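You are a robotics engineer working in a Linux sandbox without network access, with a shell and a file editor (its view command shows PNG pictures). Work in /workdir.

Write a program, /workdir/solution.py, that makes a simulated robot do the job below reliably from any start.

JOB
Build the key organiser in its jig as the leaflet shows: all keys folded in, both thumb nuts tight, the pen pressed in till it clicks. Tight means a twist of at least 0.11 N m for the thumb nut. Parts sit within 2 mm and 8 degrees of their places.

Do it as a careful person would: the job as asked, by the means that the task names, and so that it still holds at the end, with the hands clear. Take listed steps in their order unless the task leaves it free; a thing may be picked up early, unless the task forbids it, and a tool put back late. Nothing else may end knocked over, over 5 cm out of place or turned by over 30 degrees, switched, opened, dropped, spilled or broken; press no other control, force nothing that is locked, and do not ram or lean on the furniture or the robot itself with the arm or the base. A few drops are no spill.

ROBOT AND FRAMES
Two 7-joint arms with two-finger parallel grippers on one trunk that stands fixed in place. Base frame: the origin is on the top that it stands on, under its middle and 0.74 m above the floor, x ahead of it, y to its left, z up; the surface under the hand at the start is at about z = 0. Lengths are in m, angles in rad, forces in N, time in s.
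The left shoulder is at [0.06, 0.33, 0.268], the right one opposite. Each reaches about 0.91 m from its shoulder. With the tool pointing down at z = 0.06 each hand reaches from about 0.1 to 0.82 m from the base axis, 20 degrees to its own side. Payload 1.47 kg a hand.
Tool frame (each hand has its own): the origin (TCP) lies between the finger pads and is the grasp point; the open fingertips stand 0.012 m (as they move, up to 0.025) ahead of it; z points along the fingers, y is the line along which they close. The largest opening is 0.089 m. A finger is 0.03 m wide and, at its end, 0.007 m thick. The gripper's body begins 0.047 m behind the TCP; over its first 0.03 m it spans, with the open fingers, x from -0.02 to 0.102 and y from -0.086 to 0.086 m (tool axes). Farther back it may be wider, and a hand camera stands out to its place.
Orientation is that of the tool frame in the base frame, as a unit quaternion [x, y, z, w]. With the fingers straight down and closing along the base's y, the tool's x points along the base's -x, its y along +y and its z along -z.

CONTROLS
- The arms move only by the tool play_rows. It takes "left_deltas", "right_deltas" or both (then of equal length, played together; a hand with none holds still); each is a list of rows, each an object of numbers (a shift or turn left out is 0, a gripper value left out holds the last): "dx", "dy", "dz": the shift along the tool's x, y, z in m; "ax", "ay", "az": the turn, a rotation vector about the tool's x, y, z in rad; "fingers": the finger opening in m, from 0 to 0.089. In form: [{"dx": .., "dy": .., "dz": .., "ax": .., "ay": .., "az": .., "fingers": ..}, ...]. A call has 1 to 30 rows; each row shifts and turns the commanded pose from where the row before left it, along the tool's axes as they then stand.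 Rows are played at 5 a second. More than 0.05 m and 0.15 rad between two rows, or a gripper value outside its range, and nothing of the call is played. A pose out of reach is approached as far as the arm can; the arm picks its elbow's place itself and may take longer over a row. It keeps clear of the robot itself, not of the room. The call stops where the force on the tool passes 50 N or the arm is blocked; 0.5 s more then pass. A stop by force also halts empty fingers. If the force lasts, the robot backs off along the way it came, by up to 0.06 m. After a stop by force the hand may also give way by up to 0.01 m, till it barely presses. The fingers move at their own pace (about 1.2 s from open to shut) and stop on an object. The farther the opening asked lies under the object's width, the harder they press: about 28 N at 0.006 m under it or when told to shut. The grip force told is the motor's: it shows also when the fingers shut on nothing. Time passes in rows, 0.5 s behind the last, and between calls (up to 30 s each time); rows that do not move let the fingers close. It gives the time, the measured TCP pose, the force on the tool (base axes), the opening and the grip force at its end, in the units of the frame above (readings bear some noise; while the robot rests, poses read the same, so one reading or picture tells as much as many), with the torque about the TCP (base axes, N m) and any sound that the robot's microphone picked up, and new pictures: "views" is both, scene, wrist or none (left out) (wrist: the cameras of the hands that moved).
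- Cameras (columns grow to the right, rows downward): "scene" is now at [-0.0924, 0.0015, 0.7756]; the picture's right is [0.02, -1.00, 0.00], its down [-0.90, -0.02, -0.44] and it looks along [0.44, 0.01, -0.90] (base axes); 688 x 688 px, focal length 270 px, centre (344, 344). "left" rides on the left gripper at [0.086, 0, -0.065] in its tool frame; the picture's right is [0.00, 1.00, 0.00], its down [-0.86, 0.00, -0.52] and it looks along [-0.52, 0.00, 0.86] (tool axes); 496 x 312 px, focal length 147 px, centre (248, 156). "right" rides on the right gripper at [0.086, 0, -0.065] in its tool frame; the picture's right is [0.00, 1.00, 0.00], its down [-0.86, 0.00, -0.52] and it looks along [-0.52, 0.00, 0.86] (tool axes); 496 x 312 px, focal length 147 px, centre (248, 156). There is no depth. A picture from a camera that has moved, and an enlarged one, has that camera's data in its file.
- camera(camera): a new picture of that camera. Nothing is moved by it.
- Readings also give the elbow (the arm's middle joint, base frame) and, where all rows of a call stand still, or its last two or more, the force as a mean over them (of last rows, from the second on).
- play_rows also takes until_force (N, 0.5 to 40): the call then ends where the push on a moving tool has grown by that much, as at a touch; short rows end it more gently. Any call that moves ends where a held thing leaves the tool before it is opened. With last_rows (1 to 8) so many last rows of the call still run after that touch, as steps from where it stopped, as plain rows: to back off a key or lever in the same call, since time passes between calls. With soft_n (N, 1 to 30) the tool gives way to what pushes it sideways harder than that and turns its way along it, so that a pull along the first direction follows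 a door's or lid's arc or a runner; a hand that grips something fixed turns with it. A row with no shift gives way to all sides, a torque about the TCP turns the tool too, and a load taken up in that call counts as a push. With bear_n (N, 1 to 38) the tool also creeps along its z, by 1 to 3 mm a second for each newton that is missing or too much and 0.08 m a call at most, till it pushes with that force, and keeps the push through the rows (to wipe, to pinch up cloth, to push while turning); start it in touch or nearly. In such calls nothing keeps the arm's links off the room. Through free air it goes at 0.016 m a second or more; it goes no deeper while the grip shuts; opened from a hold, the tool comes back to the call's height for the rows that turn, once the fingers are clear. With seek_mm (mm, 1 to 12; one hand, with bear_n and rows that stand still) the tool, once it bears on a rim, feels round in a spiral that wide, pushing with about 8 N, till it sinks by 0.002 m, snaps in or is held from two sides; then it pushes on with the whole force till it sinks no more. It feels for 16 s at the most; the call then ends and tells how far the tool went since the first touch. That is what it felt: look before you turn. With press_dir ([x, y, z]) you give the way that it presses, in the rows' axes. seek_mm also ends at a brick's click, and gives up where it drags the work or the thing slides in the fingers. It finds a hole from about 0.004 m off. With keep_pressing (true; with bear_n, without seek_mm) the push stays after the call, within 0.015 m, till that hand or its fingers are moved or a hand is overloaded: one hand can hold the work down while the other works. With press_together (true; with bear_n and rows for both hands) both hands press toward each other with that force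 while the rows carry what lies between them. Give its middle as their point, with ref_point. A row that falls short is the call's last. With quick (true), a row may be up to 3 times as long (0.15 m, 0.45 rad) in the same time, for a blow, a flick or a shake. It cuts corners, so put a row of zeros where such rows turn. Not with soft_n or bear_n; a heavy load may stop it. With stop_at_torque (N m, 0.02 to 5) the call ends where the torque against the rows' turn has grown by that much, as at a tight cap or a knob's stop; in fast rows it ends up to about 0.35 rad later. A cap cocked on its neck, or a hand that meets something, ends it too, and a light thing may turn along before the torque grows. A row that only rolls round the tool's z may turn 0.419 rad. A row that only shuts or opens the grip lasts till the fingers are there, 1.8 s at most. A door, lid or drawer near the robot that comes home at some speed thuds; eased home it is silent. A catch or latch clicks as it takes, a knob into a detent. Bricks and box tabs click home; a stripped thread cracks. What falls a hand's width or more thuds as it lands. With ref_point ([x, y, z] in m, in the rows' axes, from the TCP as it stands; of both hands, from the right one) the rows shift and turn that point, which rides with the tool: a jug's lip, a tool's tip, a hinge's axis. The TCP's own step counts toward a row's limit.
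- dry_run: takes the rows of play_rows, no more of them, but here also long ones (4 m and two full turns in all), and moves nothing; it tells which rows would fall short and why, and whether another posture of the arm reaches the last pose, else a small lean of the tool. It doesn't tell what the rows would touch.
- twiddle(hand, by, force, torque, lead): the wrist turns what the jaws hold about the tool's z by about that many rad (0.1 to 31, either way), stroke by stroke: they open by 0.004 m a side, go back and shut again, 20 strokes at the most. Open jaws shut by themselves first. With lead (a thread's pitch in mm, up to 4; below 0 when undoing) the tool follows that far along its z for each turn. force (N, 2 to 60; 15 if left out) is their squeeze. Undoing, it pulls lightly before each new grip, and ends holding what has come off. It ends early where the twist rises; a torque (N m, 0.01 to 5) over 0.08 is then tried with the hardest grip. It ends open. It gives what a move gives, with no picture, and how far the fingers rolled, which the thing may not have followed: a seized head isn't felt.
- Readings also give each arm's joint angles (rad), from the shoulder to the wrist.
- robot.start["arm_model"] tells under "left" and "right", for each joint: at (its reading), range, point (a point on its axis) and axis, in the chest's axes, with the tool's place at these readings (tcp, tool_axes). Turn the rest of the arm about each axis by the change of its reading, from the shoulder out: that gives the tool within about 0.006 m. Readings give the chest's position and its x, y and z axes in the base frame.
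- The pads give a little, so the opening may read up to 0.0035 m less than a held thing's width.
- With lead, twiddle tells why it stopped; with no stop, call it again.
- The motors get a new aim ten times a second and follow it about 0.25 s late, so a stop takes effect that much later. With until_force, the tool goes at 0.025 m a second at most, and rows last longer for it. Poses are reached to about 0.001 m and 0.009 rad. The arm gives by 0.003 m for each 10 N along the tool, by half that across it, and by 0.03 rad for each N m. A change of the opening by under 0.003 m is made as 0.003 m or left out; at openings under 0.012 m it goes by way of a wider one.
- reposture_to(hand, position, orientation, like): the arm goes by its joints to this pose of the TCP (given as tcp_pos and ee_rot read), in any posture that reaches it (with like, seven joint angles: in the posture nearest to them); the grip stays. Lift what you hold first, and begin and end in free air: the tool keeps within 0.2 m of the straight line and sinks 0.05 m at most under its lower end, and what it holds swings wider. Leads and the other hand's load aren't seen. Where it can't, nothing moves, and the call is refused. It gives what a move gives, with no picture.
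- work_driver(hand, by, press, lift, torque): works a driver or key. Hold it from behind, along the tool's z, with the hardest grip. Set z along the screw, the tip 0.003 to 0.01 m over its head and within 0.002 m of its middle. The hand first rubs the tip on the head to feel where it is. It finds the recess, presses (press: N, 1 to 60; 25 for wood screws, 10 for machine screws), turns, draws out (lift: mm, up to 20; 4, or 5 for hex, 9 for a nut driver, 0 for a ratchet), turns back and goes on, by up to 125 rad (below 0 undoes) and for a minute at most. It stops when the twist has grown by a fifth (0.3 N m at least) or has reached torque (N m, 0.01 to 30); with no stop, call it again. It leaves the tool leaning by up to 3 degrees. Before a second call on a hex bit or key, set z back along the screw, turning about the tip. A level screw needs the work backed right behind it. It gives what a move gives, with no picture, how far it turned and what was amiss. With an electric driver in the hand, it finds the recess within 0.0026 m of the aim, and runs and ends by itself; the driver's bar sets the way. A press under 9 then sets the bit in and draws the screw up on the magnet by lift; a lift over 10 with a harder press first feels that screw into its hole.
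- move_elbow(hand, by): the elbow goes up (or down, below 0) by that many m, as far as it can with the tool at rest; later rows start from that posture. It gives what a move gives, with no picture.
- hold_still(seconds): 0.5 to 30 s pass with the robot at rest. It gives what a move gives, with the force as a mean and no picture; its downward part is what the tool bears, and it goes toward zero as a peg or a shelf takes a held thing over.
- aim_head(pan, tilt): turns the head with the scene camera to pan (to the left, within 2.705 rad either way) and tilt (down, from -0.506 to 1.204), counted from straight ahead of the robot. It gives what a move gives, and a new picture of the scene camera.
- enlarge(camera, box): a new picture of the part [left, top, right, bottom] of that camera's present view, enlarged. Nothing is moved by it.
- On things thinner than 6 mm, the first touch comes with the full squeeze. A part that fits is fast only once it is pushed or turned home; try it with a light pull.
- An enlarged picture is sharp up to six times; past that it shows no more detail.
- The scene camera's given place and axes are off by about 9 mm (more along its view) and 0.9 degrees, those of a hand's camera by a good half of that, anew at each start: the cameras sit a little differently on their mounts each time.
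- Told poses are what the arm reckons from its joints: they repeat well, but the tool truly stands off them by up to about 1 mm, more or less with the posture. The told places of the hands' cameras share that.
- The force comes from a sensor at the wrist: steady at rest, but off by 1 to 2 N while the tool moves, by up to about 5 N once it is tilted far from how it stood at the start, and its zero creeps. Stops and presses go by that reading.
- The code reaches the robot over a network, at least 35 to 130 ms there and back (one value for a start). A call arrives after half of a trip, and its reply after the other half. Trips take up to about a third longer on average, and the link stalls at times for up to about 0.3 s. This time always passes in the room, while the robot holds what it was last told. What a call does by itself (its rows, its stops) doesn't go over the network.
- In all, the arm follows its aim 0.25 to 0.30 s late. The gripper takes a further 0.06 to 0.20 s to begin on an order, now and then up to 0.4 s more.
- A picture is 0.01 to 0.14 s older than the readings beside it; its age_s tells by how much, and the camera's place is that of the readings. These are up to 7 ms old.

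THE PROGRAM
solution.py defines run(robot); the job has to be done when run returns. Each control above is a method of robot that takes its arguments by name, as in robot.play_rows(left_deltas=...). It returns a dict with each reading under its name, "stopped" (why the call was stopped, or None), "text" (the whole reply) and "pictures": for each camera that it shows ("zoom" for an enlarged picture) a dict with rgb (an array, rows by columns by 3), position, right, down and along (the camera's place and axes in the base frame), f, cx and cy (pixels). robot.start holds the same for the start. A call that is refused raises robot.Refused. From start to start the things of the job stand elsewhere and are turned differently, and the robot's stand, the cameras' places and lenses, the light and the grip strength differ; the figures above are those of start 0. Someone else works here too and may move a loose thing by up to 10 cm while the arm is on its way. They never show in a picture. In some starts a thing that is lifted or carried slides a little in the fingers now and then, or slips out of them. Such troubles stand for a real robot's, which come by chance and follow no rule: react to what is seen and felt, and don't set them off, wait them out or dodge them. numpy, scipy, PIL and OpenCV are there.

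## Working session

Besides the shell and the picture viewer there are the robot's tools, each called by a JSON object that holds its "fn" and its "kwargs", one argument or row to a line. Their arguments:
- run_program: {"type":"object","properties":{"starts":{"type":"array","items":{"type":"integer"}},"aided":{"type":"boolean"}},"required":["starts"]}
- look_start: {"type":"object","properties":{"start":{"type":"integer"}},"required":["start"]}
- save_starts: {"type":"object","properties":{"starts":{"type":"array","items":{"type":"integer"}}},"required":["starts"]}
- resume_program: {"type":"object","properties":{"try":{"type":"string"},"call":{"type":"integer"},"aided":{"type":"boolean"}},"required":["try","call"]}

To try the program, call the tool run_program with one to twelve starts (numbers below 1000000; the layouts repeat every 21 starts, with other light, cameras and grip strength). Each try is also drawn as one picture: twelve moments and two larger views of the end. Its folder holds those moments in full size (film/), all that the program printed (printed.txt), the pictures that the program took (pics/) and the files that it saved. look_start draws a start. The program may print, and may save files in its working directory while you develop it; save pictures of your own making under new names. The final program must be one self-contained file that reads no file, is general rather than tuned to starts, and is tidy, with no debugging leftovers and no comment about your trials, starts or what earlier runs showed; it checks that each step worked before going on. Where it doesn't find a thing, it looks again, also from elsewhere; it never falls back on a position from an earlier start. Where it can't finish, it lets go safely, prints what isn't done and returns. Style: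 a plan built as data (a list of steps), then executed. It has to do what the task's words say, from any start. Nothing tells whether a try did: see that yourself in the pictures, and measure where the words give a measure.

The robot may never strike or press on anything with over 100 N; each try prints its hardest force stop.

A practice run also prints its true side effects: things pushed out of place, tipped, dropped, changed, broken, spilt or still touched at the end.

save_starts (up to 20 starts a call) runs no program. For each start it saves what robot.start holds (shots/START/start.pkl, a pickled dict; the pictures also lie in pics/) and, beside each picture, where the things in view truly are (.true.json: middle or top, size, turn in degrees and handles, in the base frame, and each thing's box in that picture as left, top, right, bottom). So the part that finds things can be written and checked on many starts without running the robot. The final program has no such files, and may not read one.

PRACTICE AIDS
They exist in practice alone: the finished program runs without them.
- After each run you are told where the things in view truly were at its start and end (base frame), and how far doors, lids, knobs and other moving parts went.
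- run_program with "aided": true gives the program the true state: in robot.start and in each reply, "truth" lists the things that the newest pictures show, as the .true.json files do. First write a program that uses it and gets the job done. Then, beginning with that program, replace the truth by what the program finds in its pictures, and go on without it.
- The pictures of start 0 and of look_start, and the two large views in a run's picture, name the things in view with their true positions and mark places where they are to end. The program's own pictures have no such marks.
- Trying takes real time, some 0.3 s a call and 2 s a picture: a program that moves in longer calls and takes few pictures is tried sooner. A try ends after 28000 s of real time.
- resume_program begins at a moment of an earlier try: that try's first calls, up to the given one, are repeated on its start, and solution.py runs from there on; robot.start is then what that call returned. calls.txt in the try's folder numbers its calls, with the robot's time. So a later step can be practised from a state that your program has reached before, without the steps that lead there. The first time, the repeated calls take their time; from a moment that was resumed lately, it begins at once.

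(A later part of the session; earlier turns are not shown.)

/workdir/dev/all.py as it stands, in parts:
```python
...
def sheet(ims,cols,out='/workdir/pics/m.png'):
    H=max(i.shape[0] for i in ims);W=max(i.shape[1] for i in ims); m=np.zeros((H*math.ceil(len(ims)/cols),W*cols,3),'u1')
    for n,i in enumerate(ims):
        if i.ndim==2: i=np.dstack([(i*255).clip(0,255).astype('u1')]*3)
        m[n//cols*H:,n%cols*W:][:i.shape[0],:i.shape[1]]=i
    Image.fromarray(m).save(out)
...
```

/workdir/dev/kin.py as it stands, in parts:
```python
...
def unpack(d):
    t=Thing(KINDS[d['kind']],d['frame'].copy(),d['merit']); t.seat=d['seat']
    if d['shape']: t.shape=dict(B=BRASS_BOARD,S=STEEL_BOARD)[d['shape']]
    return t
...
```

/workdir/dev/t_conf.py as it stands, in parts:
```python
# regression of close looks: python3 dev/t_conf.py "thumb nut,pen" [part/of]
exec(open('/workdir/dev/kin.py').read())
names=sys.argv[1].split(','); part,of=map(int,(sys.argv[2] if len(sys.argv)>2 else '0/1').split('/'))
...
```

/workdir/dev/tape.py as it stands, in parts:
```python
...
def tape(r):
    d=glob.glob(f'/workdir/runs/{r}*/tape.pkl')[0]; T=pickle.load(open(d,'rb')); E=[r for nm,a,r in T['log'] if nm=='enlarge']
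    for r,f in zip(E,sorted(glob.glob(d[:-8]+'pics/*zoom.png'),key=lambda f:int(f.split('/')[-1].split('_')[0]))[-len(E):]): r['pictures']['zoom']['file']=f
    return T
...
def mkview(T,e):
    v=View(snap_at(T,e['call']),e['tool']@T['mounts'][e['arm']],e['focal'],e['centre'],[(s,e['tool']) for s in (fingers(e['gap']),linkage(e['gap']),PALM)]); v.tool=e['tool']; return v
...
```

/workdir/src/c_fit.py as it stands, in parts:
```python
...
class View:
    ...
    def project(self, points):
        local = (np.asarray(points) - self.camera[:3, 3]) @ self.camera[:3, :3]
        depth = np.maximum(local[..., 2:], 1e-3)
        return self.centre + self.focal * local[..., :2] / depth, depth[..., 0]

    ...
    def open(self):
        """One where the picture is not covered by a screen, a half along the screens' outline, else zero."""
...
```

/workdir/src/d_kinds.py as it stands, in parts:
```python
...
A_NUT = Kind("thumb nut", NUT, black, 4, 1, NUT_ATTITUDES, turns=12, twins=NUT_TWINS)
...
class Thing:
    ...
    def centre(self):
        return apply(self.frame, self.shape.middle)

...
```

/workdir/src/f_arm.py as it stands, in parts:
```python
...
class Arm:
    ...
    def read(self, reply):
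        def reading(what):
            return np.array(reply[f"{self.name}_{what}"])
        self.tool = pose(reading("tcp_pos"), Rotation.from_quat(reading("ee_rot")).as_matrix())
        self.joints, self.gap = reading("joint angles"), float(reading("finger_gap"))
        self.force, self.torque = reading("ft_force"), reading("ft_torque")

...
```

{"fn": "run_program", "kwargs": {
  "starts": [1,13,15,16,17,18,19,11],
  "aided": true
}}

```text
start 1: the program ran to its end; ended at 859 s after 449 calls; force stops 0; side effects: none; picture: runs/028_start1/film.png
truly, at the start (base frame, m): key jig middle [0.39, -0.212, 0.009], turned -97.0 degrees; post scale middle [0.354, 0.142, 0.023], turned 146.0 degrees; brass door key middle [0.325, 0.081, 0.017], turned -101.0 degrees; brass door key middle [0.28, 0.09, 0.017], turned -101.0 degrees; steel door key middle [0.32, -0.423, 0.017], turned -88.0 degrees; steel door key middle [0.275, -0.424, 0.017], turned -88.0 degrees; liner plate middle [0.368, 0.044, 0.017], turned -101.0 degrees; spacer ring middle [0.31, 0.007, 0.018], turned -101.0 degrees; spacer ring middle [0.266, 0.015, 0.018], turned -101.0 degrees; pen scale middle [0.42, -0.448, 0.02], turned -88.0 degrees; thumb nut middle [0.254, -0.372, 0.014], turned -93.0 degrees; mini pen middle [0.254, -0.555, 0.003], turned 0.0 degrees; key organiser leaflet middle [0.586, -0.209, 0.133], turned -91.0 degrees; key organiser parts board middle [0.349, 0.048, 0.009], turned -101.0 degrees
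truly, at the end (base frame, m): key jig middle [0.39, -0.212, 0.009], turned -97.0 degrees; post scale middle [0.39, -0.211, 0.029], turned 82.0 degrees; brass door key middle [0.394, -0.181, 0.021], turned -98.0 degrees; brass door key middle [0.386, -0.242, 0.021], turned 82.0 degrees; steel door key middle [0.393, -0.181, 0.025], turned -98.0 degrees; liner plate middle [0.39, -0.212, 0.023], turned -98.0 degrees; spacer ring middle [0.396, -0.165, 0.028], turned -112.0 degrees; pen scale middle [0.39, -0.211, 0.034], turned 83.0 degrees; thumb nut middle [0.384, -0.258, 0.044], turned -35.0 degrees; thumb nut middle [0.396, -0.165, 0.044], turned -127.0 degrees; mini pen middle [0.39, -0.212, 0.04], turned 83.0 degrees; key organiser leaflet middle [0.586, -0.209, 0.133], turned -91.0 degrees; key organiser parts board middle [0.35, -0.45, 0.008], turned -88.0 degrees; key organiser parts board middle [0.349, 0.048, 0.009], turned -101.0 degrees
END  #445 bore 24 {'seek_mm': 3} [ 390.2 -207.9   63.1] [ 0.7 -0.2  1.6] err [0.63 3.49 2.08] t0 y83.0

start 13: the program ran to its end; ended at 847 s after 449 calls; force stops 0; side effects: none; picture: runs/028_start13/film.png
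truly, at the start (base frame, m): key jig middle [0.292, 0.113, 0.009], turned 7.0 degrees; post scale middle [0.2, 0.261, 0.024], turned -1.0 degrees; brass door key middle [0.28, 0.358, 0.017], turned -90.0 degrees; brass door key middle [0.235, 0.358, 0.017], turned -90.0 degrees; steel door key middle [0.271, -0.195, 0.017], turned -93.0 degrees; steel door key middle [0.226, -0.193, 0.017], turned -93.0 degrees; liner plate middle [0.33, 0.33, 0.017], turned -90.0 degrees; spacer ring middle [0.28, 0.282, 0.018], turned -90.0 degrees; spacer ring middle [0.235, 0.283, 0.018], turned -90.0 degrees; pen scale middle [0.369, -0.227, 0.02], turned -93.0 degrees; thumb nut middle [0.244, -0.129, 0.01], turned 158.0 degrees; thumb nut middle [0.222, -0.269, 0.014], turned -93.0 degrees; mini pen middle [0.276, -0.283, 0.011], turned 46.0 degrees; key organiser parts board middle [0.31, 0.33, 0.009], turned -90.0 degrees; key organiser leaflet middle [0.545, 0.079, 0.133], turned -89.0 degrees; key organiser parts board middle [0.3, -0.224, 0.008], turned -93.0 degrees
truly, at the end (base frame, m): key jig middle [0.292, 0.113, 0.009], turned 7.0 degrees; post scale middle [0.291, 0.113, 0.029], turned -173.0 degrees; brass door key middle [0.322, 0.117, 0.021], turned -173.0 degrees; liner plate middle [0.292, 0.114, 0.023], turned -173.0 degrees; spacer ring middle [0.338, 0.119, 0.028], turned -113.0 degrees; pen scale middle [0.291, 0.114, 0.034], turned -173.0 degrees; thumb nut middle [0.338, 0.119, 0.044], turned 138.0 degrees; thumb nut middle [0.245, 0.108, 0.044], turned -91.0 degrees; mini pen middle [0.292, 0.114, 0.04], turned -173.0 degrees; key organiser leaflet middle [0.545, 0.079, 0.133], turned -89.0 degrees; key organiser parts board middle [0.31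, 0.33, 0.009], turned -90.0 degrees; key organiser parts board middle [0.3, -0.224, 0.008], turned -93.0 degrees
END   #446 play_rows says ['heard: snap']

start 15: the program ran to its end; ended at 1947 s after 746 calls; force stops 0; side effects: none; picture: runs/028_start15/film.png
truly, at the start (base frame, m): key jig middle [0.282, 0.104, 0.009], turned -132.0 degrees; post scale middle [0.334, 0.42, 0.025], turned 112.0 degrees; brass door key middle [0.28, 0.358, 0.017], turned -90.0 degrees; brass door key middle [0.235, 0.358, 0.017], turned -90.0 degrees; steel door key middle [0.28, -0.182, 0.017], turned -90.0 degrees; steel door key middle [0.235, -0.182, 0.017], turned -90.0 degrees; liner plate middle [0.331, 0.331, 0.022], turned -89.0 degrees; spacer ring middle [0.28, 0.282, 0.018], turned -90.0 degrees; spacer ring middle [0.235, 0.282, 0.018], turned -90.0 degrees; pen scale middle [0.38, -0.21, 0.02], turned -90.0 degrees; thumb nut middle [0.307, -0.282, 0.014], turned -49.0 degrees; thumb nut middle [0.196, -0.285, 0.008], turned -54.0 degrees; mini pen middle [0.33, -0.209, 0.015], turned -90.0 degrees; key organiser leaflet middle [0.565, -0.02, 0.133], turned -90.0 degrees; key organiser parts board middle [0.31, -0.21, 0.008], turned -90.0 degrees; key organiser parts board middle [0.31, 0.33, 0.009], turned -90.0 degrees
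truly, at the end (base frame, m): key jig middle [0.282, 0.104, 0.009], turned -132.0 degrees; post scale middle [0.283, 0.104, 0.029], turned 49.0 degrees; liner plate middle [0.283, 0.104, 0.023], turned -132.0 degrees; pen scale middle [0.283, 0.104, 0.034], turned 49.0 degrees; thumb nut middle [0.314, 0.139, 0.044], turned -32.0 degrees; thumb nut middle [0.251, 0.069, 0.044], turned -123.0 degrees; mini pen middle [0.284, 0.105, 0.04], turned -131.0 degrees; key organiser parts board middle [0.31, 0.33, 0.009], turned -90.0 degrees; key organiser leaflet middle [0.565, -0.02, 0.133], turned -90.0 degrees; key organiser parts board middle [0.31, -0.21, 0.008], turned -90.0 degrees
END  #742 bore 24 {'seek_mm': 3} [284.6 106.5  64.7] [-0.7 -1.3  2.6] err [-0.66  0.18 -0.03] t0 y-131.0

start 16: the program ran to its end; ended at 889 s after 455 calls; force stops 0; side effects: none; picture: runs/028_start16/film.png
truly, at the start (base frame, m): key jig middle [0.386, 0.1, 0.009], turned 104.0 degrees; post scale middle [0.336, 0.473, 0.025], turned -61.0 degrees; brass door key middle [0.327, 0.413, 0.017], turned -92.0 degrees; brass door key middle [0.282, 0.414, 0.017], turned -92.0 degrees; steel door key middle [0.327, -0.119, 0.017], turned -94.0 degrees; steel door key middle [0.282, -0.116, 0.017], turned -94.0 degrees; liner plate middle [0.376, 0.384, 0.021], turned -92.0 degrees; spacer ring middle [0.324, 0.337, 0.018], turned -92.0 degrees; spacer ring middle [0.279, 0.338, 0.018], turned -92.0 degrees; pen scale middle [0.425, -0.154, 0.02], turned -94.0 degrees; thumb nut middle [0.455, -0.254, 0.006], turned 63.0 degrees; thumb nut middle [0.439, -0.063, 0.01], turned -26.0 degrees; mini pen middle [0.307, -0.224, 0.011], turned 100.0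 degrees; key organiser leaflet middle [0.612, 0.047, 0.133], turned -90.0 degrees; key organiser parts board middle [0.356, 0.384, 0.009], turned -92.0 degrees; key organiser parts board middle [0.355, -0.149, 0.008], turned -94.0 degrees
truly, at the end (base frame, m): key jig middle [0.385, 0.1, 0.009], turned 104.0 degrees; post scale middle [0.385, 0.099, 0.029], turned 104.0 degrees; brass door key middle [0.378, 0.13, 0.021], turned -76.0 degrees; brass door key middle [0.393, 0.069, 0.021], turned 105.0 degrees; steel door key middle [0.378, 0.13, 0.025], turned -76.0 degrees; steel door key middle [0.393, 0.069, 0.025], turned 103.0 degrees; liner plate middle [0.385, 0.1, 0.023], turned -76.0 degrees; spacer ring middle [0.374, 0.145, 0.028], turned -108.0 degrees; spacer ring middle [0.397, 0.054, 0.028], turned -97.0 degrees; pen scale middle [0.385, 0.1, 0.034], turned -76.0 degrees; thumb nut middle [0.397, 0.054, 0.044], turned 67.0 degrees; thumb nut middle [0.374, 0.145, 0.044], turned -60.0 degrees; mini pen middle [0.386, 0.098, 0.04], turned 104.0 degrees; key organiser leaflet middle [0.612, 0.047, 0.133], turned -90.0 degrees; key organiser parts board middle [0.359, -0.151, 0.008], turned -92.0 degrees; key organiser parts board middle [0.356, 0.384, 0.009], turned -92.0 degrees
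END  #452 bore 24 {} [386.1  99.3  70.4] [-6.3  5.5 21. ] None

start 17: the program ran to its end; ended at 839 s after 422 calls; force stops 0; side effects: none; picture: runs/028_start17/film.png
truly, at the start (base frame, m): key jig middle [0.386, -0.234, 0.009], turned 85.0 degrees; post scale middle [0.482, 0.129, 0.016], turned -80.0 degrees; brass door key middle [0.324, 0.098, 0.017], turned -97.0 degrees; brass door key middle [0.279, 0.103, 0.017], turned -97.0 degrees; steel door key middle [0.323, -0.454, 0.017], turned -92.0 degrees; steel door key middle [0.278, -0.453, 0.017], turned -92.0 degrees; liner plate middle [0.37, 0.064, 0.017], turned -97.0 degrees; spacer ring middle [0.315, 0.023, 0.018], turned -97.0 degrees; spacer ring middle [0.27, 0.028, 0.018], turned -97.0 degrees; pen scale middle [0.422, -0.485, 0.02], turned -92.0 degrees; thumb nut middle [0.296, -0.521, 0.014], turned 38.0 degrees; thumb nut middle [0.403, -0.393, 0.009], turned -134.0 degrees; mini pen middle [0.373, -0.482, 0.015], turned -92.0 degrees; key organiser leaflet middle [0.593, -0.174, 0.133], turned -90.0 degrees; key organiser parts board middle [0.351, 0.067, 0.009], turned -97.0 degrees; key organiser parts board middle [0.352, -0.483, 0.008], turned -92.0 degrees
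truly, at the end (base frame, m): key jig middle [0.386, -0.234, 0.009], turned 85.0 degrees; post scale middle [0.386, -0.234, 0.029], turned -95.0 degrees; brass door key middle [0.389, -0.203, 0.021], turned -96.0 degrees; brass door key middle [0.384, -0.264, 0.021], turned 84.0 degrees; steel door key middle [0.39, -0.203, 0.025], turned -96.0 degrees; liner plate middle [0.386, -0.233, 0.023], turned -96.0 degrees; spacer ring middle [0.391, -0.187, 0.028], turned -153.0 degrees; pen scale middle [0.386, -0.234, 0.034], turned -96.0 degrees; thumb nut middle [0.382, -0.281, 0.044], turned 93.0 degrees; thumb nut middle [0.391, -0.187, 0.044], turned 178.0 degrees; mini pen middle [0.386, -0.233, 0.04], turned -96.0 degrees; key organiser leaflet middle [0.593, -0.174, 0.133], turned -90.0 degrees; key organiser parts board middle [0.352, -0.483, 0.008], turned -92.0 degrees; key organiser parts board middle [0.351, 0.067, 0.009], turned -97.0 degrees
END  #418 bore 24 {'seek_mm': 3} [ 385.8 -234.8   63.9] [-1.4  0.2  0.9] err [-0.45 -3.12  0.39] t0 y-96.0

start 18: the program ran to its end; ended at 877 s after 474 calls; force stops 0; side effects: none; picture: runs/028_start18/film.png
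truly, at the start (base frame, m): key jig middle [0.39, 0.131, 0.009], turned -113.0 degrees; post scale middle [0.475, 0.378, 0.023], turned -14.0 degrees; brass door key middle [0.328, 0.41, 0.017], turned -89.0 degrees; brass door key middle [0.283, 0.409, 0.017], turned -89.0 degrees; steel door key middle [0.33, -0.132, 0.017], turned -90.0 degrees; steel door key middle [0.285, -0.132, 0.017], turned -90.0 degrees; liner plate middle [0.378, 0.383, 0.017], turned -89.0 degrees; spacer ring middle [0.33, 0.334, 0.018], turned -89.0 degrees; spacer ring middle [0.285, 0.333, 0.018], turned -89.0 degrees; pen scale middle [0.43, -0.16, 0.02], turned -90.0 degrees; thumb nut middle [0.281, -0.184, 0.014], turned -175.0 degrees; thumb nut middle [0.329, -0.254, 0.008], turned 68.0 degrees; mini pen middle [0.237, -0.096, 0.003], turned 83.0 degrees; key organiser parts board middle [0.358, 0.383, 0.009], turned -89.0 degrees; key organiser leaflet middle [0.581, 0.104, 0.133], turned -89.0 degrees; key organiser parts board middle [0.36, -0.16, 0.008], turned -90.0 degrees
truly, at the end (base frame, m): key jig middle [0.39, 0.131, 0.009], turned -113.0 degrees; post scale middle [0.39, 0.13, 0.029], turned -113.0 degrees; brass door key middle [0.402, 0.159, 0.021], turned -113.0 degrees; brass door key middle [0.378, 0.101, 0.021], turned 66.0 degrees; steel door key middle [0.378, 0.101, 0.025], turned 68.0 degrees; liner plate middle [0.39, 0.131, 0.023], turned -113.0 degrees; spacer ring middle [0.408, 0.174, 0.028], turned -111.0 degrees; spacer ring middle [0.372, 0.088, 0.028], turned -131.0 degrees; pen scale middle [0.39, 0.131, 0.034], turned -113.0 degrees; thumb nut middle [0.408, 0.174, 0.044], turned -174.0 degrees; thumb nut middle [0.372, 0.087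, 0.044], turned 77.0 degrees; mini pen middle [0.389, 0.13, 0.04], turned 67.0 degrees; key organiser leaflet middle [0.581, 0.104, 0.133], turned -89.0 degrees; key organiser parts board middle [0.36, -0.16, 0.008], turned -90.0 degrees; key organiser parts board middle [0.358, 0.383, 0.009], turned -89.0 degrees
END  #470 bore 24 {'seek_mm': 3} [389.1 129.3  63.6] [-0.4  1.6  1.6] err [ 0.71  0.16 -1.39] t0 y67.0

start 19: the program ran to its end; ended at 933 s after 454 calls; force stops 0; side effects: none; picture: runs/028_start19/film.png
truly, at the start (base frame, m): key jig middle [0.382, 0.079, 0.009], turned -175.0 degrees; post scale middle [0.289, 0.367, 0.028], turned 69.0 degrees; brass door key middle [0.325, 0.306, 0.017], turned -94.0 degrees; brass door key middle [0.279, 0.306, 0.017], turned -95.0 degrees; steel door key middle [0.33, -0.232, 0.017], turned -90.0 degrees; steel door key middle [0.285, -0.232, 0.017], turned -90.0 degrees; liner plate middle [0.373, 0.275, 0.017], turned -94.0 degrees; spacer ring middle [0.32, 0.23, 0.018], turned -94.0 degrees; spacer ring middle [0.275, 0.233, 0.018], turned -94.0 degrees; pen scale middle [0.43, -0.26, 0.02], turned -90.0 degrees; thumb nut middle [0.47, -0.352, 0.008], turned 0.0 degrees; thumb nut middle [0.263, -0.299, 0.014], turned 69.0 degrees; mini pen middle [0.42, -0.17, 0.009], turned 12.0 degrees; key organiser parts board middle [0.353, 0.276, 0.009], turned -94.0 degrees; key organiser leaflet middle [0.607, -0.044, 0.133], turned -89.0 degrees; key organiser parts board middle [0.36, -0.26, 0.008], turned -90.0 degrees
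truly, at the end (base frame, m): key jig middle [0.382, 0.078, 0.009], turned -174.0 degrees; post scale middle [0.382, 0.077, 0.029], turned 6.0 degrees; brass door key middle [0.412, 0.081, 0.021], turned -175.0 degrees; brass door key middle [0.351, 0.073, 0.021], turned 3.0 degrees; liner plate middle [0.382, 0.077, 0.023], turned -174.0 degrees; spacer ring middle [0.428, 0.082, 0.028], turned -88.0 degrees; spacer ring middle [0.335, 0.072, 0.028], turned -89.0 degrees; pen scale middle [0.382, 0.077, 0.034], turned 6.0 degrees; thumb nut middle [0.335, 0.073, 0.044], turned -9.0 degrees; thumb nut middle [0.429, 0.082, 0.044], turned 84.0 degrees; mini pen middle [0.38, 0.077, 0.04], turned 5.0 degrees; key organiser parts board middle [0.353, 0.276, 0.009], turned -94.0 degrees; key organiser leaflet middle [0.607, -0.044, 0.133], turned -89.0 degrees; key organiser parts board middle [0.36, -0.26, 0.008], turned -90.0 degrees
END  #450 bore 24 {'seek_mm': 3} [382.8  76.8  62.8] [-0.9  0.6  1.5] err [ 2.87 -0.25 -2.35] t0 y5.0

start 11: the program ran to its end; ended at 1128 s after 593 calls; force stops 0; side effects: none; picture: runs/028_start11/film.png
truly, at the start (base frame, m): key jig middle [0.289, 0.09, 0.009], turned 57.0 degrees; post scale middle [0.193, 0.282, 0.032], turned -128.0 degrees; brass door key middle [0.23, 0.308, 0.017], turned -91.0 degrees; brass door key middle [0.185, 0.307, 0.021], turned -90.0 degrees; steel door key middle [0.222, -0.23, 0.017], turned -94.0 degrees; steel door key middle [0.177, -0.227, 0.017], turned -94.0 degrees; liner plate middle [0.28, 0.28, 0.017], turned -90.0 degrees; spacer ring middle [0.23, 0.232, 0.018], turned -90.0 degrees; spacer ring middle [0.185, 0.232, 0.018], turned -90.0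 degrees; pen scale middle [0.32, -0.265, 0.02], turned -94.0 degrees; thumb nut middle [0.197, -0.174, 0.014], turned 48.0 degrees; thumb nut middle [0.256, -0.354, 0.008], turned 102.0 degrees; mini pen middle [0.281, -0.168, 0.008], turned 90.0 degrees; key organiser leaflet middle [0.495, 0.079, 0.133], turned -86.0 degrees; key organiser parts board middle [0.26, 0.28, 0.009], turned -90.0 degrees; key organiser parts board middle [0.25, -0.26, 0.008], turned -94.0 degrees
truly, at the end (base frame, m): key jig middle [0.289, 0.089, 0.009], turned 57.0 degrees; post scale middle [0.29, 0.09, 0.029], turned -123.0 degrees; liner plate middle [0.289, 0.089, 0.023], turned -124.0 degrees; pen scale middle [0.29, 0.089, 0.034], turned -123.0 degrees; thumb nut middle [0.264, 0.05, 0.044], turned 40.0 degrees; thumb nut middle [0.315, 0.129, 0.044], turned -138.0 degrees; mini pen middle [0.291, 0.09, 0.04], turned -123.0 degrees; key organiser leaflet middle [0.495, 0.079, 0.133], turned -86.0 degrees; key organiser parts board middle [0.26, 0.28, 0.009], turned -90.0 degrees; key organiser parts board middle [0.25, -0.26, 0.008], turned -94.0 degrees
END  #589 bore 24 {'seek_mm': 3} [290.7  91.   64.7] [-1.4 -1.  -0.5] err [ 1.22  0.34 -2.58] t0 y-123.0
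```

```bash
cd /workdir && W=130 dev/lg 028 | grep -v -E "^STEP|lowered to -[01]\.|^rss" | head -150
```

```text
== 028_start1
 #287 over right lay cost 4.2 w20 lean10  [-0.16 -0.61 -0.01  2.96 -0.05  0.96 -0.14]
 #306 laid thumb n 2.65 [300, -100, 6] t0
 #374 over right pass cost 3.6 w62 lean0 floor [-0.82 -0.35 -0.05  2.83 -0.03  0.67 -2.41]
no clear way for the left arm
  #390 reposture_to refused: it found no way there; nothing moved
  #391 reposture_to refused: it found no way there; nothing moved
  #392 reposture_to refused: it found no way there; nothing moved
  #393 reposture_to refused: it found no way there; nothing moved
  #394 reposture_to refused: it found no way there; nothing moved
  #395 reposture_to refused: it found no way there; nothing moved
  #396 reposture_to refused: it found no way there; nothing moved
  #397 reposture_to refused: it found no way there; nothing moved
  #398 reposture_to refused: it found no way there; nothing moved
  #399 reposture_to refused: it found no way there; nothing moved
reposture_to was refused: it found no way there; nothing moved
 #407 laid pen 3.21 [260, -120, 4] t65
 #409 over right pass cost 4.5 w62 lean15 floor [ 0.77 -0.16 -0.    2.6   0.08  0.96  0.19]
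 #435 handed over
 #445 bore 24 {'seek_mm': 3} [ 390.2 -207.9   63.1] [ 0.7 -0.2  1.6] err [0.63 3.49 2.08] t0 y83.0
== 028_start11
  #107 reposture_to refused: it found no way there; nothing moved
 #172 lowered to 22.0 of 23.0 F [-0.1  0.   0.1] off [0.61 0.17] t=215.8 err [ 0.05  0.07 -0.43] t0 y-123.0
 #173 bore 6 {'seek_mm': 3} [289.7  90.   45.8] [-1.  -1.8  6.8] err [-0.84 -0.27 -0.83] t0 y-125.0
  #225 reposture_to stopped: stopped (left hand): the held thing left the tool; the commanded pose is now the measured one
the steel key slipped out of the fingers
 #384 lowered to 6.0 of 7.8 F [0.1 0.3 0.4] off [-0.55  0.  ] t=476.0 err [0.6  1.42 1.89] t0 y-107.0
 #438 over right pass cost 2.6 w62 lean13 floor [ 0.78 -0.36  0.03  2.8  -0.26  0.83  0.98]
 #449 over left pass cost 5.2 w62 lean39 floor [ 1.33  0.28  0.04  2.18 -1.1   0.72  2.28]
  #459 play_rows stopped: stopped in row 3 (left hand): the held thing left the tool; the commanded pose is now the measured one
  #461 play_rows says ['left hand out of reach, approached as far as the arm can: row 1 (row 1: the arm would meet the other arm; 
the fingers did not close on the pen as they should
  #462 play_rows says ['left hand out of reach, approached as far as the arm can: row 1 (row 1: the arm would meet the other arm; 
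  #463 reposture_to refused: it found no way there; nothing moved
  #464 reposture_to refused: it found no way there; nothing moved
  #465 reposture_to refused: it found no way there; nothing moved
  #466 reposture_to refused: it found no way there; nothing moved
  #468 reposture_to refused: it found no way there; nothing moved
  #469 reposture_to refused: it found no way there; nothing moved
 #482 over right lay cost 7.0 w14 lean22  [ 0.41 -0.59 -0.01  3.03  0.61  0.64  1.49]
 #493 over left pass cost 4.2 w62 lean12 floor [ 1.07  0.28  0.04  2.11  0.26  0.65 -2.23]
 #502 over right lay cost 7.1 w42 lean0 floor [ 0.58 -0.41  0.02  2.88  0.02  0.68  0.85]
 #511 over right lay cost 8.5 w14 lean22 floor [ 0.47 -0.6   0.    3.04  0.63  0.61  1.54]
 #531 laid pen 2.11 [300, -80, 18] t62
 #545 over right lay cost 12.4 w7 lean0  [ 0.76 -0.07  0.02  2.55  0.    0.66  0.24]
the fingers did not close on the pen as they should
 #589 bore 24 {'seek_mm': 3} [290.7  91.   64.7] [-1.4 -1.  -0.5] err [ 1.22  0.34 -2.58] t0 y-123.0
== 028_start13
the post scale caught on the pocket's rim
 #322 over left lay cost 6.0 w20 lean40 floor [ 0.96  0.1   0.01  2.44  1.3   0.59 -2.13]
 #342 laid thumb n 2.29 [380, 20, 6] t0
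 #365 lowered to 6.3 of 7.8 F [0.8 0.1 0.9] off [-0.18  0.42] t=426.0 err [ 0.97 -0.71  1.4 ] t0 y172.0
 #408 over right pass cost 3.5 w62 lean10 floor [ 0.15 -0.62 -0.04  2.98  0.14  0.9  -2.37]
 #436 handed over
 #445 bore 24 {'seek_mm': 3} [289.3 114.1  62.7] [0.1 0.8 0.8] err [-0.59 -0.79  0.79] t0 y-173.0
  #446 play_rows says ['heard: snap']
== 028_start15
 #240 lowered to 18.0 of 18.8 F [-0.2 -0.1  0.3] off [-0.04 -0.27] t=289.8 err [ 0.   -0.05  1.13] t1 y-119.0
 #241 bore 6 {'seek_mm': 3} [315.  138.8  52.2] [-0.7 -0.6  0.9] err [-0.29  0.08  1.04] t1 y-118.0
 #338 over left lay cost 4.2 w20 lean2 floor [ 1.36  0.68  0.    1.47 -0.04  0.99  1.46]
 #358 laid thumb n 2.69 [381, 59, 6] t0
the thumb nut slipped out of the fingers
the thumb nut cannot be taken: there is no room for the fingers
 #423 over left lay cost 4.4 w20 lean0  [ 0.98 -0.36 -0.01  2.83 -0.    0.67  0.44]
 #442 laid thumb n 1.81 [380, 60, 6] t0
the thumb nut slipped out of the fingers
the fingers did not close on the thumb nut as they should
 #568 over right lay cost 12.9 w20 lean48 floor [0.67 0.31 0.02 2.12 0.83 1.23 0.71]
the fingers did not close on the thumb nut as they should
 #626 over left lay cost 13.0 w20 lean49 floor [0.76 0.47 0.   1.83 0.18 1.68 0.18]
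 #645 laid thumb n 2.23 [380, 59, 11] t105
 #648 over right lay cost 6.8 w20 lean25 floor [ 0.68  0.57  0.05  1.62  0.27  1.29 -2.53]
 #667 laid thumb n 2.21 [340, -40, 6] t0
the pen cannot be taken: there is no room for the fingers
 #742 bore 24 {'seek_mm': 3} [284.6 106.5  64.7] [-0.7 -1.3  2.6] err [-0.66  0.18 -0.03] t0 y-131.0
== 028_start16
 #143 lowered to 22.3 of 23.0 F [-0.3  0.5 -0.3] off [ 0.4  -0.29] t=178.4 err [-0.02  0.02 -0.02] t0 y-76.0
 #144 bore 6 {'seek_mm': 3} [385.7 100.8  44.3] [-0.5  1.9  7.6] err [-0.46 -0.17  0.38] t1 y-77.0
 #171 lowered to 19.8 of 21.0 F [-0.2  0.2  0. ] off [ 0.55 -0.06] t=229.1 err [ 0.25  0.35 -0.4 ] t1 y-76.0
 #172 bore 6 {'seek_mm': 3} [374.1 146.9  49.7] [ 0.5 -0.2  0.7] err [ 0.2   0.07 -0.96] t1 y-77.0
 #230 lowered to 19.2 of 18.8 F [-0.9 -0.2  0.8] off [0.71 0.12] t=302.4 err [-0.12 -1.63  1.32] t0 y-108.0
 #231 bore 6 {'seek_mm': 3} [374.8 146.2  52.2] [-0.2 -0.5  1.3] err [-0.61 -0.8   1.23] t0 y-108.0
 #321 over left lay cost 4.7 w20 lean32  [ 0.59  0.23  0.08  2.25  1.    0.51 -1.77]
 #380 lowered to 8.3 of 7.8 F [-0.5  0.1  0.4] off [-0.18 -0.09] t=614.2 err [-1.1   0.74  0.84] t0 y107.0
 #381 bore 6 {'seek_mm': 2} [398.   54.   70.6] [-3.8 -0.3  6.4] err [-1.13  0.39  0.54] t2 y108.0
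 #395 over left pass cost 3.2 w62 lean0 floor [ 1.16  0.6   0.    1.61  0.    0.93 -1.83]
 #405 over right lay cost 6.8 w42 lean0 floor [ 0.33 -0.41  0.02  2.88  0.01  0.68  0.34]
 #432 handed over
 #441 bore 24 {'seek_mm': 3} [384.7 100.   63.9] [1.9 5.2 7.1] err [ 0.57 -0.08  0.7 ] t0 y104.0
  #452 play_rows says ['heard: snap']
 #452 bore 24 {} [386.1  99.3  70.4] [-6.3  5.5 21. ] None
== 028_start17
 #106 lowered to 30.3 of 25.2 F [0.  0.3 0.5] off [0.19 0.3 ] t=143.3 err [-0.09 -3.9   8.14] t11 y-96.0
 #107 bore 6 {'seek_mm': 3} [ 390.7 -185.8   45.8] [0.  0.2 1.7] err [ 0.03 -3.97  5.45] t1 y-96.0
 #418 bore 24 {'seek_mm': 3} [ 385.8 -234.8   63.9] [-1.4  0.2  0.9] err [-0.45 -3.12  0.39] t0 y-96.0
== 028_start18
the post scale caught on the pocket's rim
 #79 bore 6 {'seek_mm': 2} [390.4 130.4  43.3] [-0.6  0.4  1.6] err [0.28 0.41 0.46] t0 y67.0
the post scale caught on the pocket's rim
 #88 laid post sc 2.93 [220, 140, 16] t0
 #287 lowered to 18.8 of 18.8 F [-0.8 -0.5  0.7] off [0.04 0.05] t=341.4 err [-0.85 -0.89  1.1 ] t1 y-112.0
 #288 bore 6 {'seek_mm': 3} [408.7 171.9  52. ] [0.2 0.6 0.8] err [-0.56 -1.44  1.39] t1 y-112.0
 #317 lowered to 18.4 of 18.8 F [-0.3  0.1  0.4] off [0.89 0.01] t=383.4 err [ 0.33 -0.33  0.21] t2 y-137.0
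 #318 bore 6 {'seek_mm': 3} [372.1  87.6  51.5] [-0.8 -0.2  1.2] err [ 0.23 -0.43  0.51] t3 y-137.0
 #434 over right pass cost 3.8 w62 lean0 floor [ 0.97 -0.37 -0.05  2.85 -0.02  0.67  1.05]
 #461 handed over
 #470 bore 24 {'seek_mm': 3} [389.1 129.3  63.6] [-0.4  1.6  1.6] err [ 0.71  0.16 -1.39] t0 y67.0
== 028_start19
 #120 lowered to 24.8 of 25.2 F [-0.5 -0.1 -0.3] off [-0.18  0.12] t=172.4 err [-0.03 -0.18  0.37] t1 y5.0
 #121 bore 6 {'seek_mm': 3} [334.7  71.5  45. ] [0.2 0.6 1. ] err [-0.    0.36  0.82] t2 y5.0
 #175 lowered to 19.8 of 21.0 F [-0.6  0.1  0. ] off [-0.07  0.13] t=245.8 err [-0.93 -0.23 -0.48] t0 y-174.0
 #176 bore 6 {'seek_mm': 3} [428.3  80.6  49.5] [-0.3  0.1  1.3] err [-1.26  0.02  0.04] t1 y-173.0
 #255 lowered to 16.8 of 18.8 F [-1.1  0.2  0.4] off [ 0.1  -0.01] t=344.6 err [-2.26  0.27 -2.14] t2 y-88.0
 #256 bore 6 {'seek_mm': 3} [337.   71.3  51.5] [-0.9  0.3  1.1] err [-1.71 -0.25 -1.95] t3 y-88.0
 #315 lowered to 8.3 of 7.8 F [ 0.1 -0.2  0.1] off [ 0.01 -0.34] t=424.5 err [0.16 1.58 0.52] t0 y135.0
 #316 bore 6 {'seek_mm': 2} [429.1  82.4  69.3] [-5.8  3.4  8.3] err [0.38 1.9  0.93] t1 y139.0
 #370 over left pass cost 4.3 w62 lean37 floor [ 0.84  0.39  0.04  2.06  1.16  0.4  -1.47]
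 #380 over right pass cost 4.8 w62 lean27 floor [ 0.6   0.18  0.05  2.21 -0.44  1.09 -0.89]
 #399 laid pen 2.91 [339, -81, 6] t47
 #413 over right pass cost 4.0 w62 lean5 floor [ 0.7  -0.11  0.03  2.62  0.1   0.56 -0.83]
  #440 play_rows says ["left hand out of reach, approached as far as the arm can: row 2 (row 2: the arm would meet the robot's bod
 #440 handed over
 #450 bore 24 {'seek_mm': 3} [382.8  76.8  62.8] [-0.9  0.6  1.5] err [ 2.87 -0.25 -2.35] t0 y5.0
```

```bash
cd /workdir && awk '/STEP 9/{f=1} f' runs/028_start15/log.txt | cut -c1-230 | head -90
```

```text
STEP 9
 #306 over right fit cost 0.0 w20 lean0  [ 0.18 -0.56  0.    2.98  0.01  0.72  0.18]
 #313 confirm right thumb n 2.60 [307, -282, 14] t0 0 err [0.12 0.02 0.21] t0 y-49.0
 #316 closed gap 19.6 bite 5.5 grip-plan [-0.24  0.05  0.04]
 #323 held [-0.13 -0.21 -0.03 -0.74 -0.28  0.27] 0.58 gap 19.6 err [0.08 0.57 0.04] t1 y0.0
 #323 jig True [ 0.32  0.27  0.11 -0.07  0.04  0.04] z0.3 sup 0.64 posts [0.4 0.1] -0.53
 #325 lowered to 4.4 of 7.8 F [-0.6  0.1  0.5] off [-0.04  0.07] t=397.7 err [-0.19  0.62 -0.66] t1 y0.0
  #326 twiddle {'by': 31, 'force': 25, 'torque': 0.16, 'lead': 0.8} 461.4 [311.8 138.4  68.8] [-0.3, -0.1, 0.0] [0.01, -0.06, 0.01] 0.0295 ['fingers rolled: 18.85', 'strokes: 7']
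  #328 twiddle {'by': 31, 'force': 25, 'torque': 0.16, 'lead': 0.8} 523.8 [313.4 139.1  66.2] [-0.1, -0.1, 0.2] [0.02, -0.05, 0.02] 0.0295 ['fingers rolled: 15.533', 'strokes: 6']
  #330 twiddle stopped: the twist at the wrist rose to the torque asked for
  #330 twiddle {'by': 31, 'force': 25, 'torque': 0.16, 'lead': 0.8} 558.6 [313.3 138.8  66.8] [-0.4, -0.3, 0.3] [0.05, -0.09, 0.01] 0.0295 ['fingers rolled: 3.595', 'strokes: 4', 'stopped: the twist at the wrist rose to the torque
 #334 jig True [-0.2   0.1  -0.06 -0.   -0.08 -0.02] z0.3 sup 0.75 posts [0. 0.] 0.0
 #334 lies True [0.78 0.78] [ 0.5   0.47  1.21 -0.49 -0.97 -0.01]
 #334 seated True err [-0.03  0.65 -0.03] t0 y-33.0
STEP 10
 #338 over left lay cost 4.2 w20 lean2 floor [ 1.36  0.68  0.    1.47 -0.04  0.99  1.46]
 #344 confirm left thumb n 2.69 [197, -285, 8] t20 176 err [ 0.89 -0.25  0.05] t21 y-54.0
 #347 closed gap 19.6 bite 4.6 grip-plan [ 0.21 -0.04  0.18]
 #358 laid thumb n 2.69 [381, 59, 6] t0
 #360 over left fit cost 0.0 w20 lean0  [0.67 0.06 0.03 2.4  0.   0.68 1.22]
 #366 confirm left thumb n 2.67 [381, 59, 6] t0 0 err [0.77 0.01 0.32] t0 y13.0
 #369 closed gap 19.2 bite 5.5 grip-plan [-0.27 -0.01  0.23]
 #380 held [ 1.79 -0.12 -1.23 -0.28  1.15 -0.65] 0.61 gap 19.2 err [1.76 0.89 1.16] t0 y3.0
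 #380 jig True [ 0.17 -0.93  0.33 -0.2  -0.1  -0.24] z0.6 sup 0.64 posts [ 0.29 -0.29] 0.22
 #382 lowered to 5.9 of 7.8 F [ 2.2  1.4 -2.1] off [1.15 0.62] t=617.0 err [1.81 0.47 1.03] t0 y3.0
  #383 twiddle stopped: the grip shut on nothing
  #383 twiddle {'by': 31, 'force': 25, 'torque': 0.16, 'lead': 0.8} 639.7 [246.5  69.   71.5] [-0.8, 1.0, 0.8] [-0.15, -0.11, 0.0] 0.0 ['fingers rolled: 4.712', 'strokes: 2', 'stopped: the grip shut on nothing']
the thumb nut slipped out of the fingers
 #393 stock []
 #402 stock ['pen 2.28 [330, -210, 15] t0']
 #411 stock ['thumb n 1.46 [313, 118, 28] t90']
the thumb nut cannot be taken: there is no room for the fingers
 #421 stock ['thumb n 1.97 [231, 85, 24] t0']
 #423 over left lay cost 4.4 w20 lean0  [ 0.98 -0.36 -0.01  2.83 -0.    0.67  0.44]
 #430 confirm left thumb n 1.81 [231, 85, 21] t0 0 err [-0.28  0.07 -3.23] t180 y24.0
 #433 closed gap 20.0 bite 3.8 grip-plan [ 0.01 -0.    0.14]
 #442 laid thumb n 1.81 [380, 60, 6] t0
 #451 stock ['thumb n 1.81 [380, 60, 6] t0', 'pen 2.08 [330, -210, 22] t0']
 #453 over left fit cost 0.0 w20 lean0  [ 0.78  0.05 -0.08  2.42  0.01  0.68 -0.87]
 #459 confirm left thumb n 2.65 [380, 59, 6] t0 0 err [-0.11 -0.45 -0.03] t180 y24.0
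 #462 closed gap 20.0 bite 5.5 grip-plan [-0.18  0.    0.17]
 #469 held [ 0.46 -0.25  1.74  0.8  -0.56  2.08] 0.55 gap 20.0 err [-0.15 -1.34 -1.77] t180 y-18.0
 #469 jig True [-0.11  0.28 -0.41  0.09  0.23  0.03] z0.2 sup 0.64 posts [-0.31  0.29] -0.23
 #471 lowered to -1.9 of 7.8 F [-1.2  0.5  0.7] off [-0.65  0.46] t=835.9 err [-0.28 -0.63 -2.06] t179 y-18.0
  #472 twiddle {'by': 31, 'force': 25, 'torque': 0.16, 'lead': 0.8} 897.5 [252.2  68.6  66.4] [-1.1, 0.8, 0.5] [-0.12, -0.17, 0.0] 0.0304 ['fingers rolled: 17.104', 'strokes: 6']
  #474 twiddle {'by': 31, 'force': 25, 'torque': 0.16, 'lead': 0.8} 959.9 [250.9  69.3  68.3] [-0.8, 0.9, 0.5] [-0.15, -0.12, 0.0] 0.0295 ['fingers rolled: 15.708', 'strokes: 6']
  #476 twiddle {'by': 31, 'force': 25, 'torque': 0.16, 'lead': 0.8} 1022.1 [250.3  68.9  69.7] [-0.7, 0.9, 0.6] [-0.15, -0.09, 0.0] 0.03 ['fingers rolled: 15.708', 'strokes: 6']
  #478 twiddle {'by': 31, 'force': 25, 'torque': 0.16, 'lead': 0.8} 1084.0 [251.5  69.   69.3] [-0.7, 1.0, 0.3] [-0.17, -0.09, 0.0] 0.0295 ['fingers rolled: 15.708', 'strokes: 6']
  #480 twiddle {'by': 31, 'force': 25, 'torque': 0.16, 'lead': 0.8} 1146.3 [249.9  68.6  69. ] [-0.9, 0.8, 0.8] [-0.14, -0.13, 0.0] 0.0295 ['fingers rolled: 15.533', 'strokes: 6']
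  #482 twiddle {'by': 31, 'force': 25, 'torque': 0.16, 'lead': 0.8} 1209.4 [250.2  69.4  68. ] [-1.0, 0.8, 0.9] [-0.15, -0.15, 0.01] 0.0295 ['fingers rolled: 15.708', 'strokes: 6']
  #484 twiddle {'by': 31, 'force': 25, 'torque': 0.16, 'lead': 0.8} 1271.8 [250.8  69.1  68.6] [-0.8, 0.7, 0.7] [-0.1, -0.11, -0.01] 0.0295 ['fingers rolled: 15.708', 'strokes: 6']
  #486 twiddle {'by': 31, 'force': 25, 'torque': 0.16, 'lead': 0.8} 1334.9 [249.9  68.9  68.6] [-0.9, 0.7, 0.5] [-0.11, -0.13, -0.01] 0.0295 ['fingers rolled: 15.708', 'strokes: 6']
the thumb nut slipped out of the fingers
 #497 stock ['thumb n 2.14 [250, 68, 41] t24']
 #499 over right fit cost 1.8 w20 lean24 floor [0.93 0.33 0.02 1.98 0.31 1.15 0.62]
 #506 confirm right thumb n 2.48 [250, 69, 41] t1 0 err [ 0.25  0.16 -3.17] t180 y-101.0
 #508 over right fit cost 0.1 w20 lean1 floor [ 1.    0.12  0.13  2.29 -0.04  0.76  0.11]
 #514 confirm right thumb n 2.56 [250, 69, 40] t1 0 err [-0.22  0.1  -3.53] t180 y-101.0
the fingers did not close on the thumb nut as they should
 #529 stock []
 #538 stock ['pen 2.25 [331, -210, 15] t0']
 #547 stock []
 #556 stock ['thumb n 1.83 [251, 69, 41] t0']
 #558 over left fit cost 0.0 w20 lean0 floor [ 0.91 -0.28  0.03  2.73  0.01  0.69 -2.21]
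 #565 confirm left thumb n 2.63 [250, 69, 45] t178 -180 err [-0.09  0.11  0.61] t180 y-100.0
 #568 over right lay cost 12.9 w20 lean48 floor [0.67 0.31 0.02 2.12 0.83 1.23 0.71]
 #574 confirm right thumb n 2.25 [250, 69, 44] t177 148 err [-0.25  0.41 -0.39] t180 y-100.0
the fingers did not close on the thumb nut as they should
 #589 stock []
 #598 stock ['pen 2.29 [331, -210, 14] t0']
 #607 stock []
 #616 stock ['thumb n 1.83 [251, 69, 41] t1']
 #618 over left fit cost 0.0 w20 lean1 floor [ 0.94 -0.28  0.    2.73 -0.01  0.69 -2.19]
 #624 confirm left thumb n 2.50 [250, 69, 44] t179 180 err [0.1  0.18 0.33] t180 y-100.0
 #626 over left lay cost 13.0 w20 lean49 floor [0.76 0.47 0.   1.83 0.18 1.68 0.18]
 #632 confirm left thumb n 2.23 [251, 69, 44] t177 148 err [ 1.06  0.22 -0.06] t180 y-100.0
 #635 closed gap 19.6 bite 2.6 grip-plan [0.06 0.01 1.34]
 #645 laid thumb n 2.23 [380, 59, 11] t105
 #648 over right lay cost 6.8 w20 lean25 floor [ 0.68  0.57  0.05  1.62  0.27  1.29 -2.53]
 #654 confirm right thumb n 2.21 [378, 60, 11] t87 -1 err [-0.37  0.19  1.13] t90 y-91.0
 #657 closed gap 19.2 bite 4.4 grip-plan [0.13 0.   0.74]
 #667 laid thumb n 2.21 [340, -40, 6] t0
 #669 over right fit cost 0.0 w20 lean0  [ 0.87  0.01 -0.07  2.46  0.    0.67 -1.81]
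 #675 confirm right thumb n 2.97 [333, -40, 6] t0 0 err [-0.69 -0.44  0.24] t0 y-105.0
 #678 closed gap 19.2 bite 5.5 grip-plan [-0.74  0.08 -0.19]
 #687 held [ 1.08 -0.21 -0.01  0.1  -0.29 -0.6 ] 0.59 gap 19.2 err [-1.48  0.21 -0.05] t0 y-87.0
 #687 jig True [-0.53  0.11 -0.18  0.04  0.24  0.23] z0.0 sup 0.65 posts [-0.42  0.65] -0.5
 #689 lowered to 3.0 of 7.8 F [-0.3  0.2  0.8] off [ 0.3  -0.34] t=1696.4 err [-0.76 -0.2  -1.25] t0 y-87.0
  #690 twiddle {'by': 31, 'force': 25, 'torque': 0.16, 'lead': 0.8} 1764.7 [250.3  67.7  65. ] [-0.6, -0.3, 0.1] [0.07, -0.12, 0.01] 0.0295 ['fingers rolled: 20.944', 'strokes: 7']
  #692 twiddle {'by': 31, 'force': 25, 'torque': 0.16, 'lead': 0.8} 1828.1 [250.2  69.   66.3] [-0.6, -0.3, 0.3] [0.07, -0.12, 0.01] 0.0295 ['fingers rolled: 15.533', 'strokes: 6']
```

```bash
cd /workdir && export OMP_NUM_THREADS=1 && grep -h "of 7.8" runs/02[4-8]_start*/log.txt | awk '{print $4}' | sort -n | tr '\n' ' '; echo; grep -c "shut on nothing'" runs/02[4-8]_start*/log.txt | grep -v ":0"; cat > /tmp/a.py <<'E'
exec(open('/workdir/dev/kin.py').read())
T=tape('028_start15')
C=[v for v in T['views'] if v['why']=='confirm']
ims=[]
for a in range(0,len(C)-1,2):
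    th=unpack(C[a]['thing'])
    if th.kind is not A_NUT: continue
    if C[a]['call']>580 and C[a]['call']<670: continue
    views=[mkview(T,e) for e in C[a:a+2]]
    for v in views:
        p=v.project(th.centre[None])[0][0].astype(int)
        im=np.pad(v.rgb,((100,100),(100,100),(0,0)))[p[1]:p[1]+200,p[0]:p[0]+200]
        im=(255*(im/255.)**0.55).astype('u1').copy()
        cv2.putText(im,str(C[a]['call']),(2,14),0,0.5,(255,255,0))
        ims.append(cv2.resize(im,None,fx=1.3,fy=1.3))
sheet(ims,6)
E
python3 /tmp/a.py
```

```text
-1.9 3.0 4.2 4.3 4.4 4.5 4.5 4.5 4.6 4.6 4.7 4.8 4.8 4.8 4.9 5.0 5.0 5.0 5.1 5.1 5.1 5.1 5.1 5.1 5.2 5.2 5.3 5.3 5.4 5.4 5.5 5.6 5.6 5.7 5.7 5.7 5.8 5.9 5.9 5.9 6.0 6.2 6.2 6.3 6.6 7.1 7.1 8.3 8.3 10.0 
runs/026_start4/log.txt:1
runs/028_start15/log.txt:1
```

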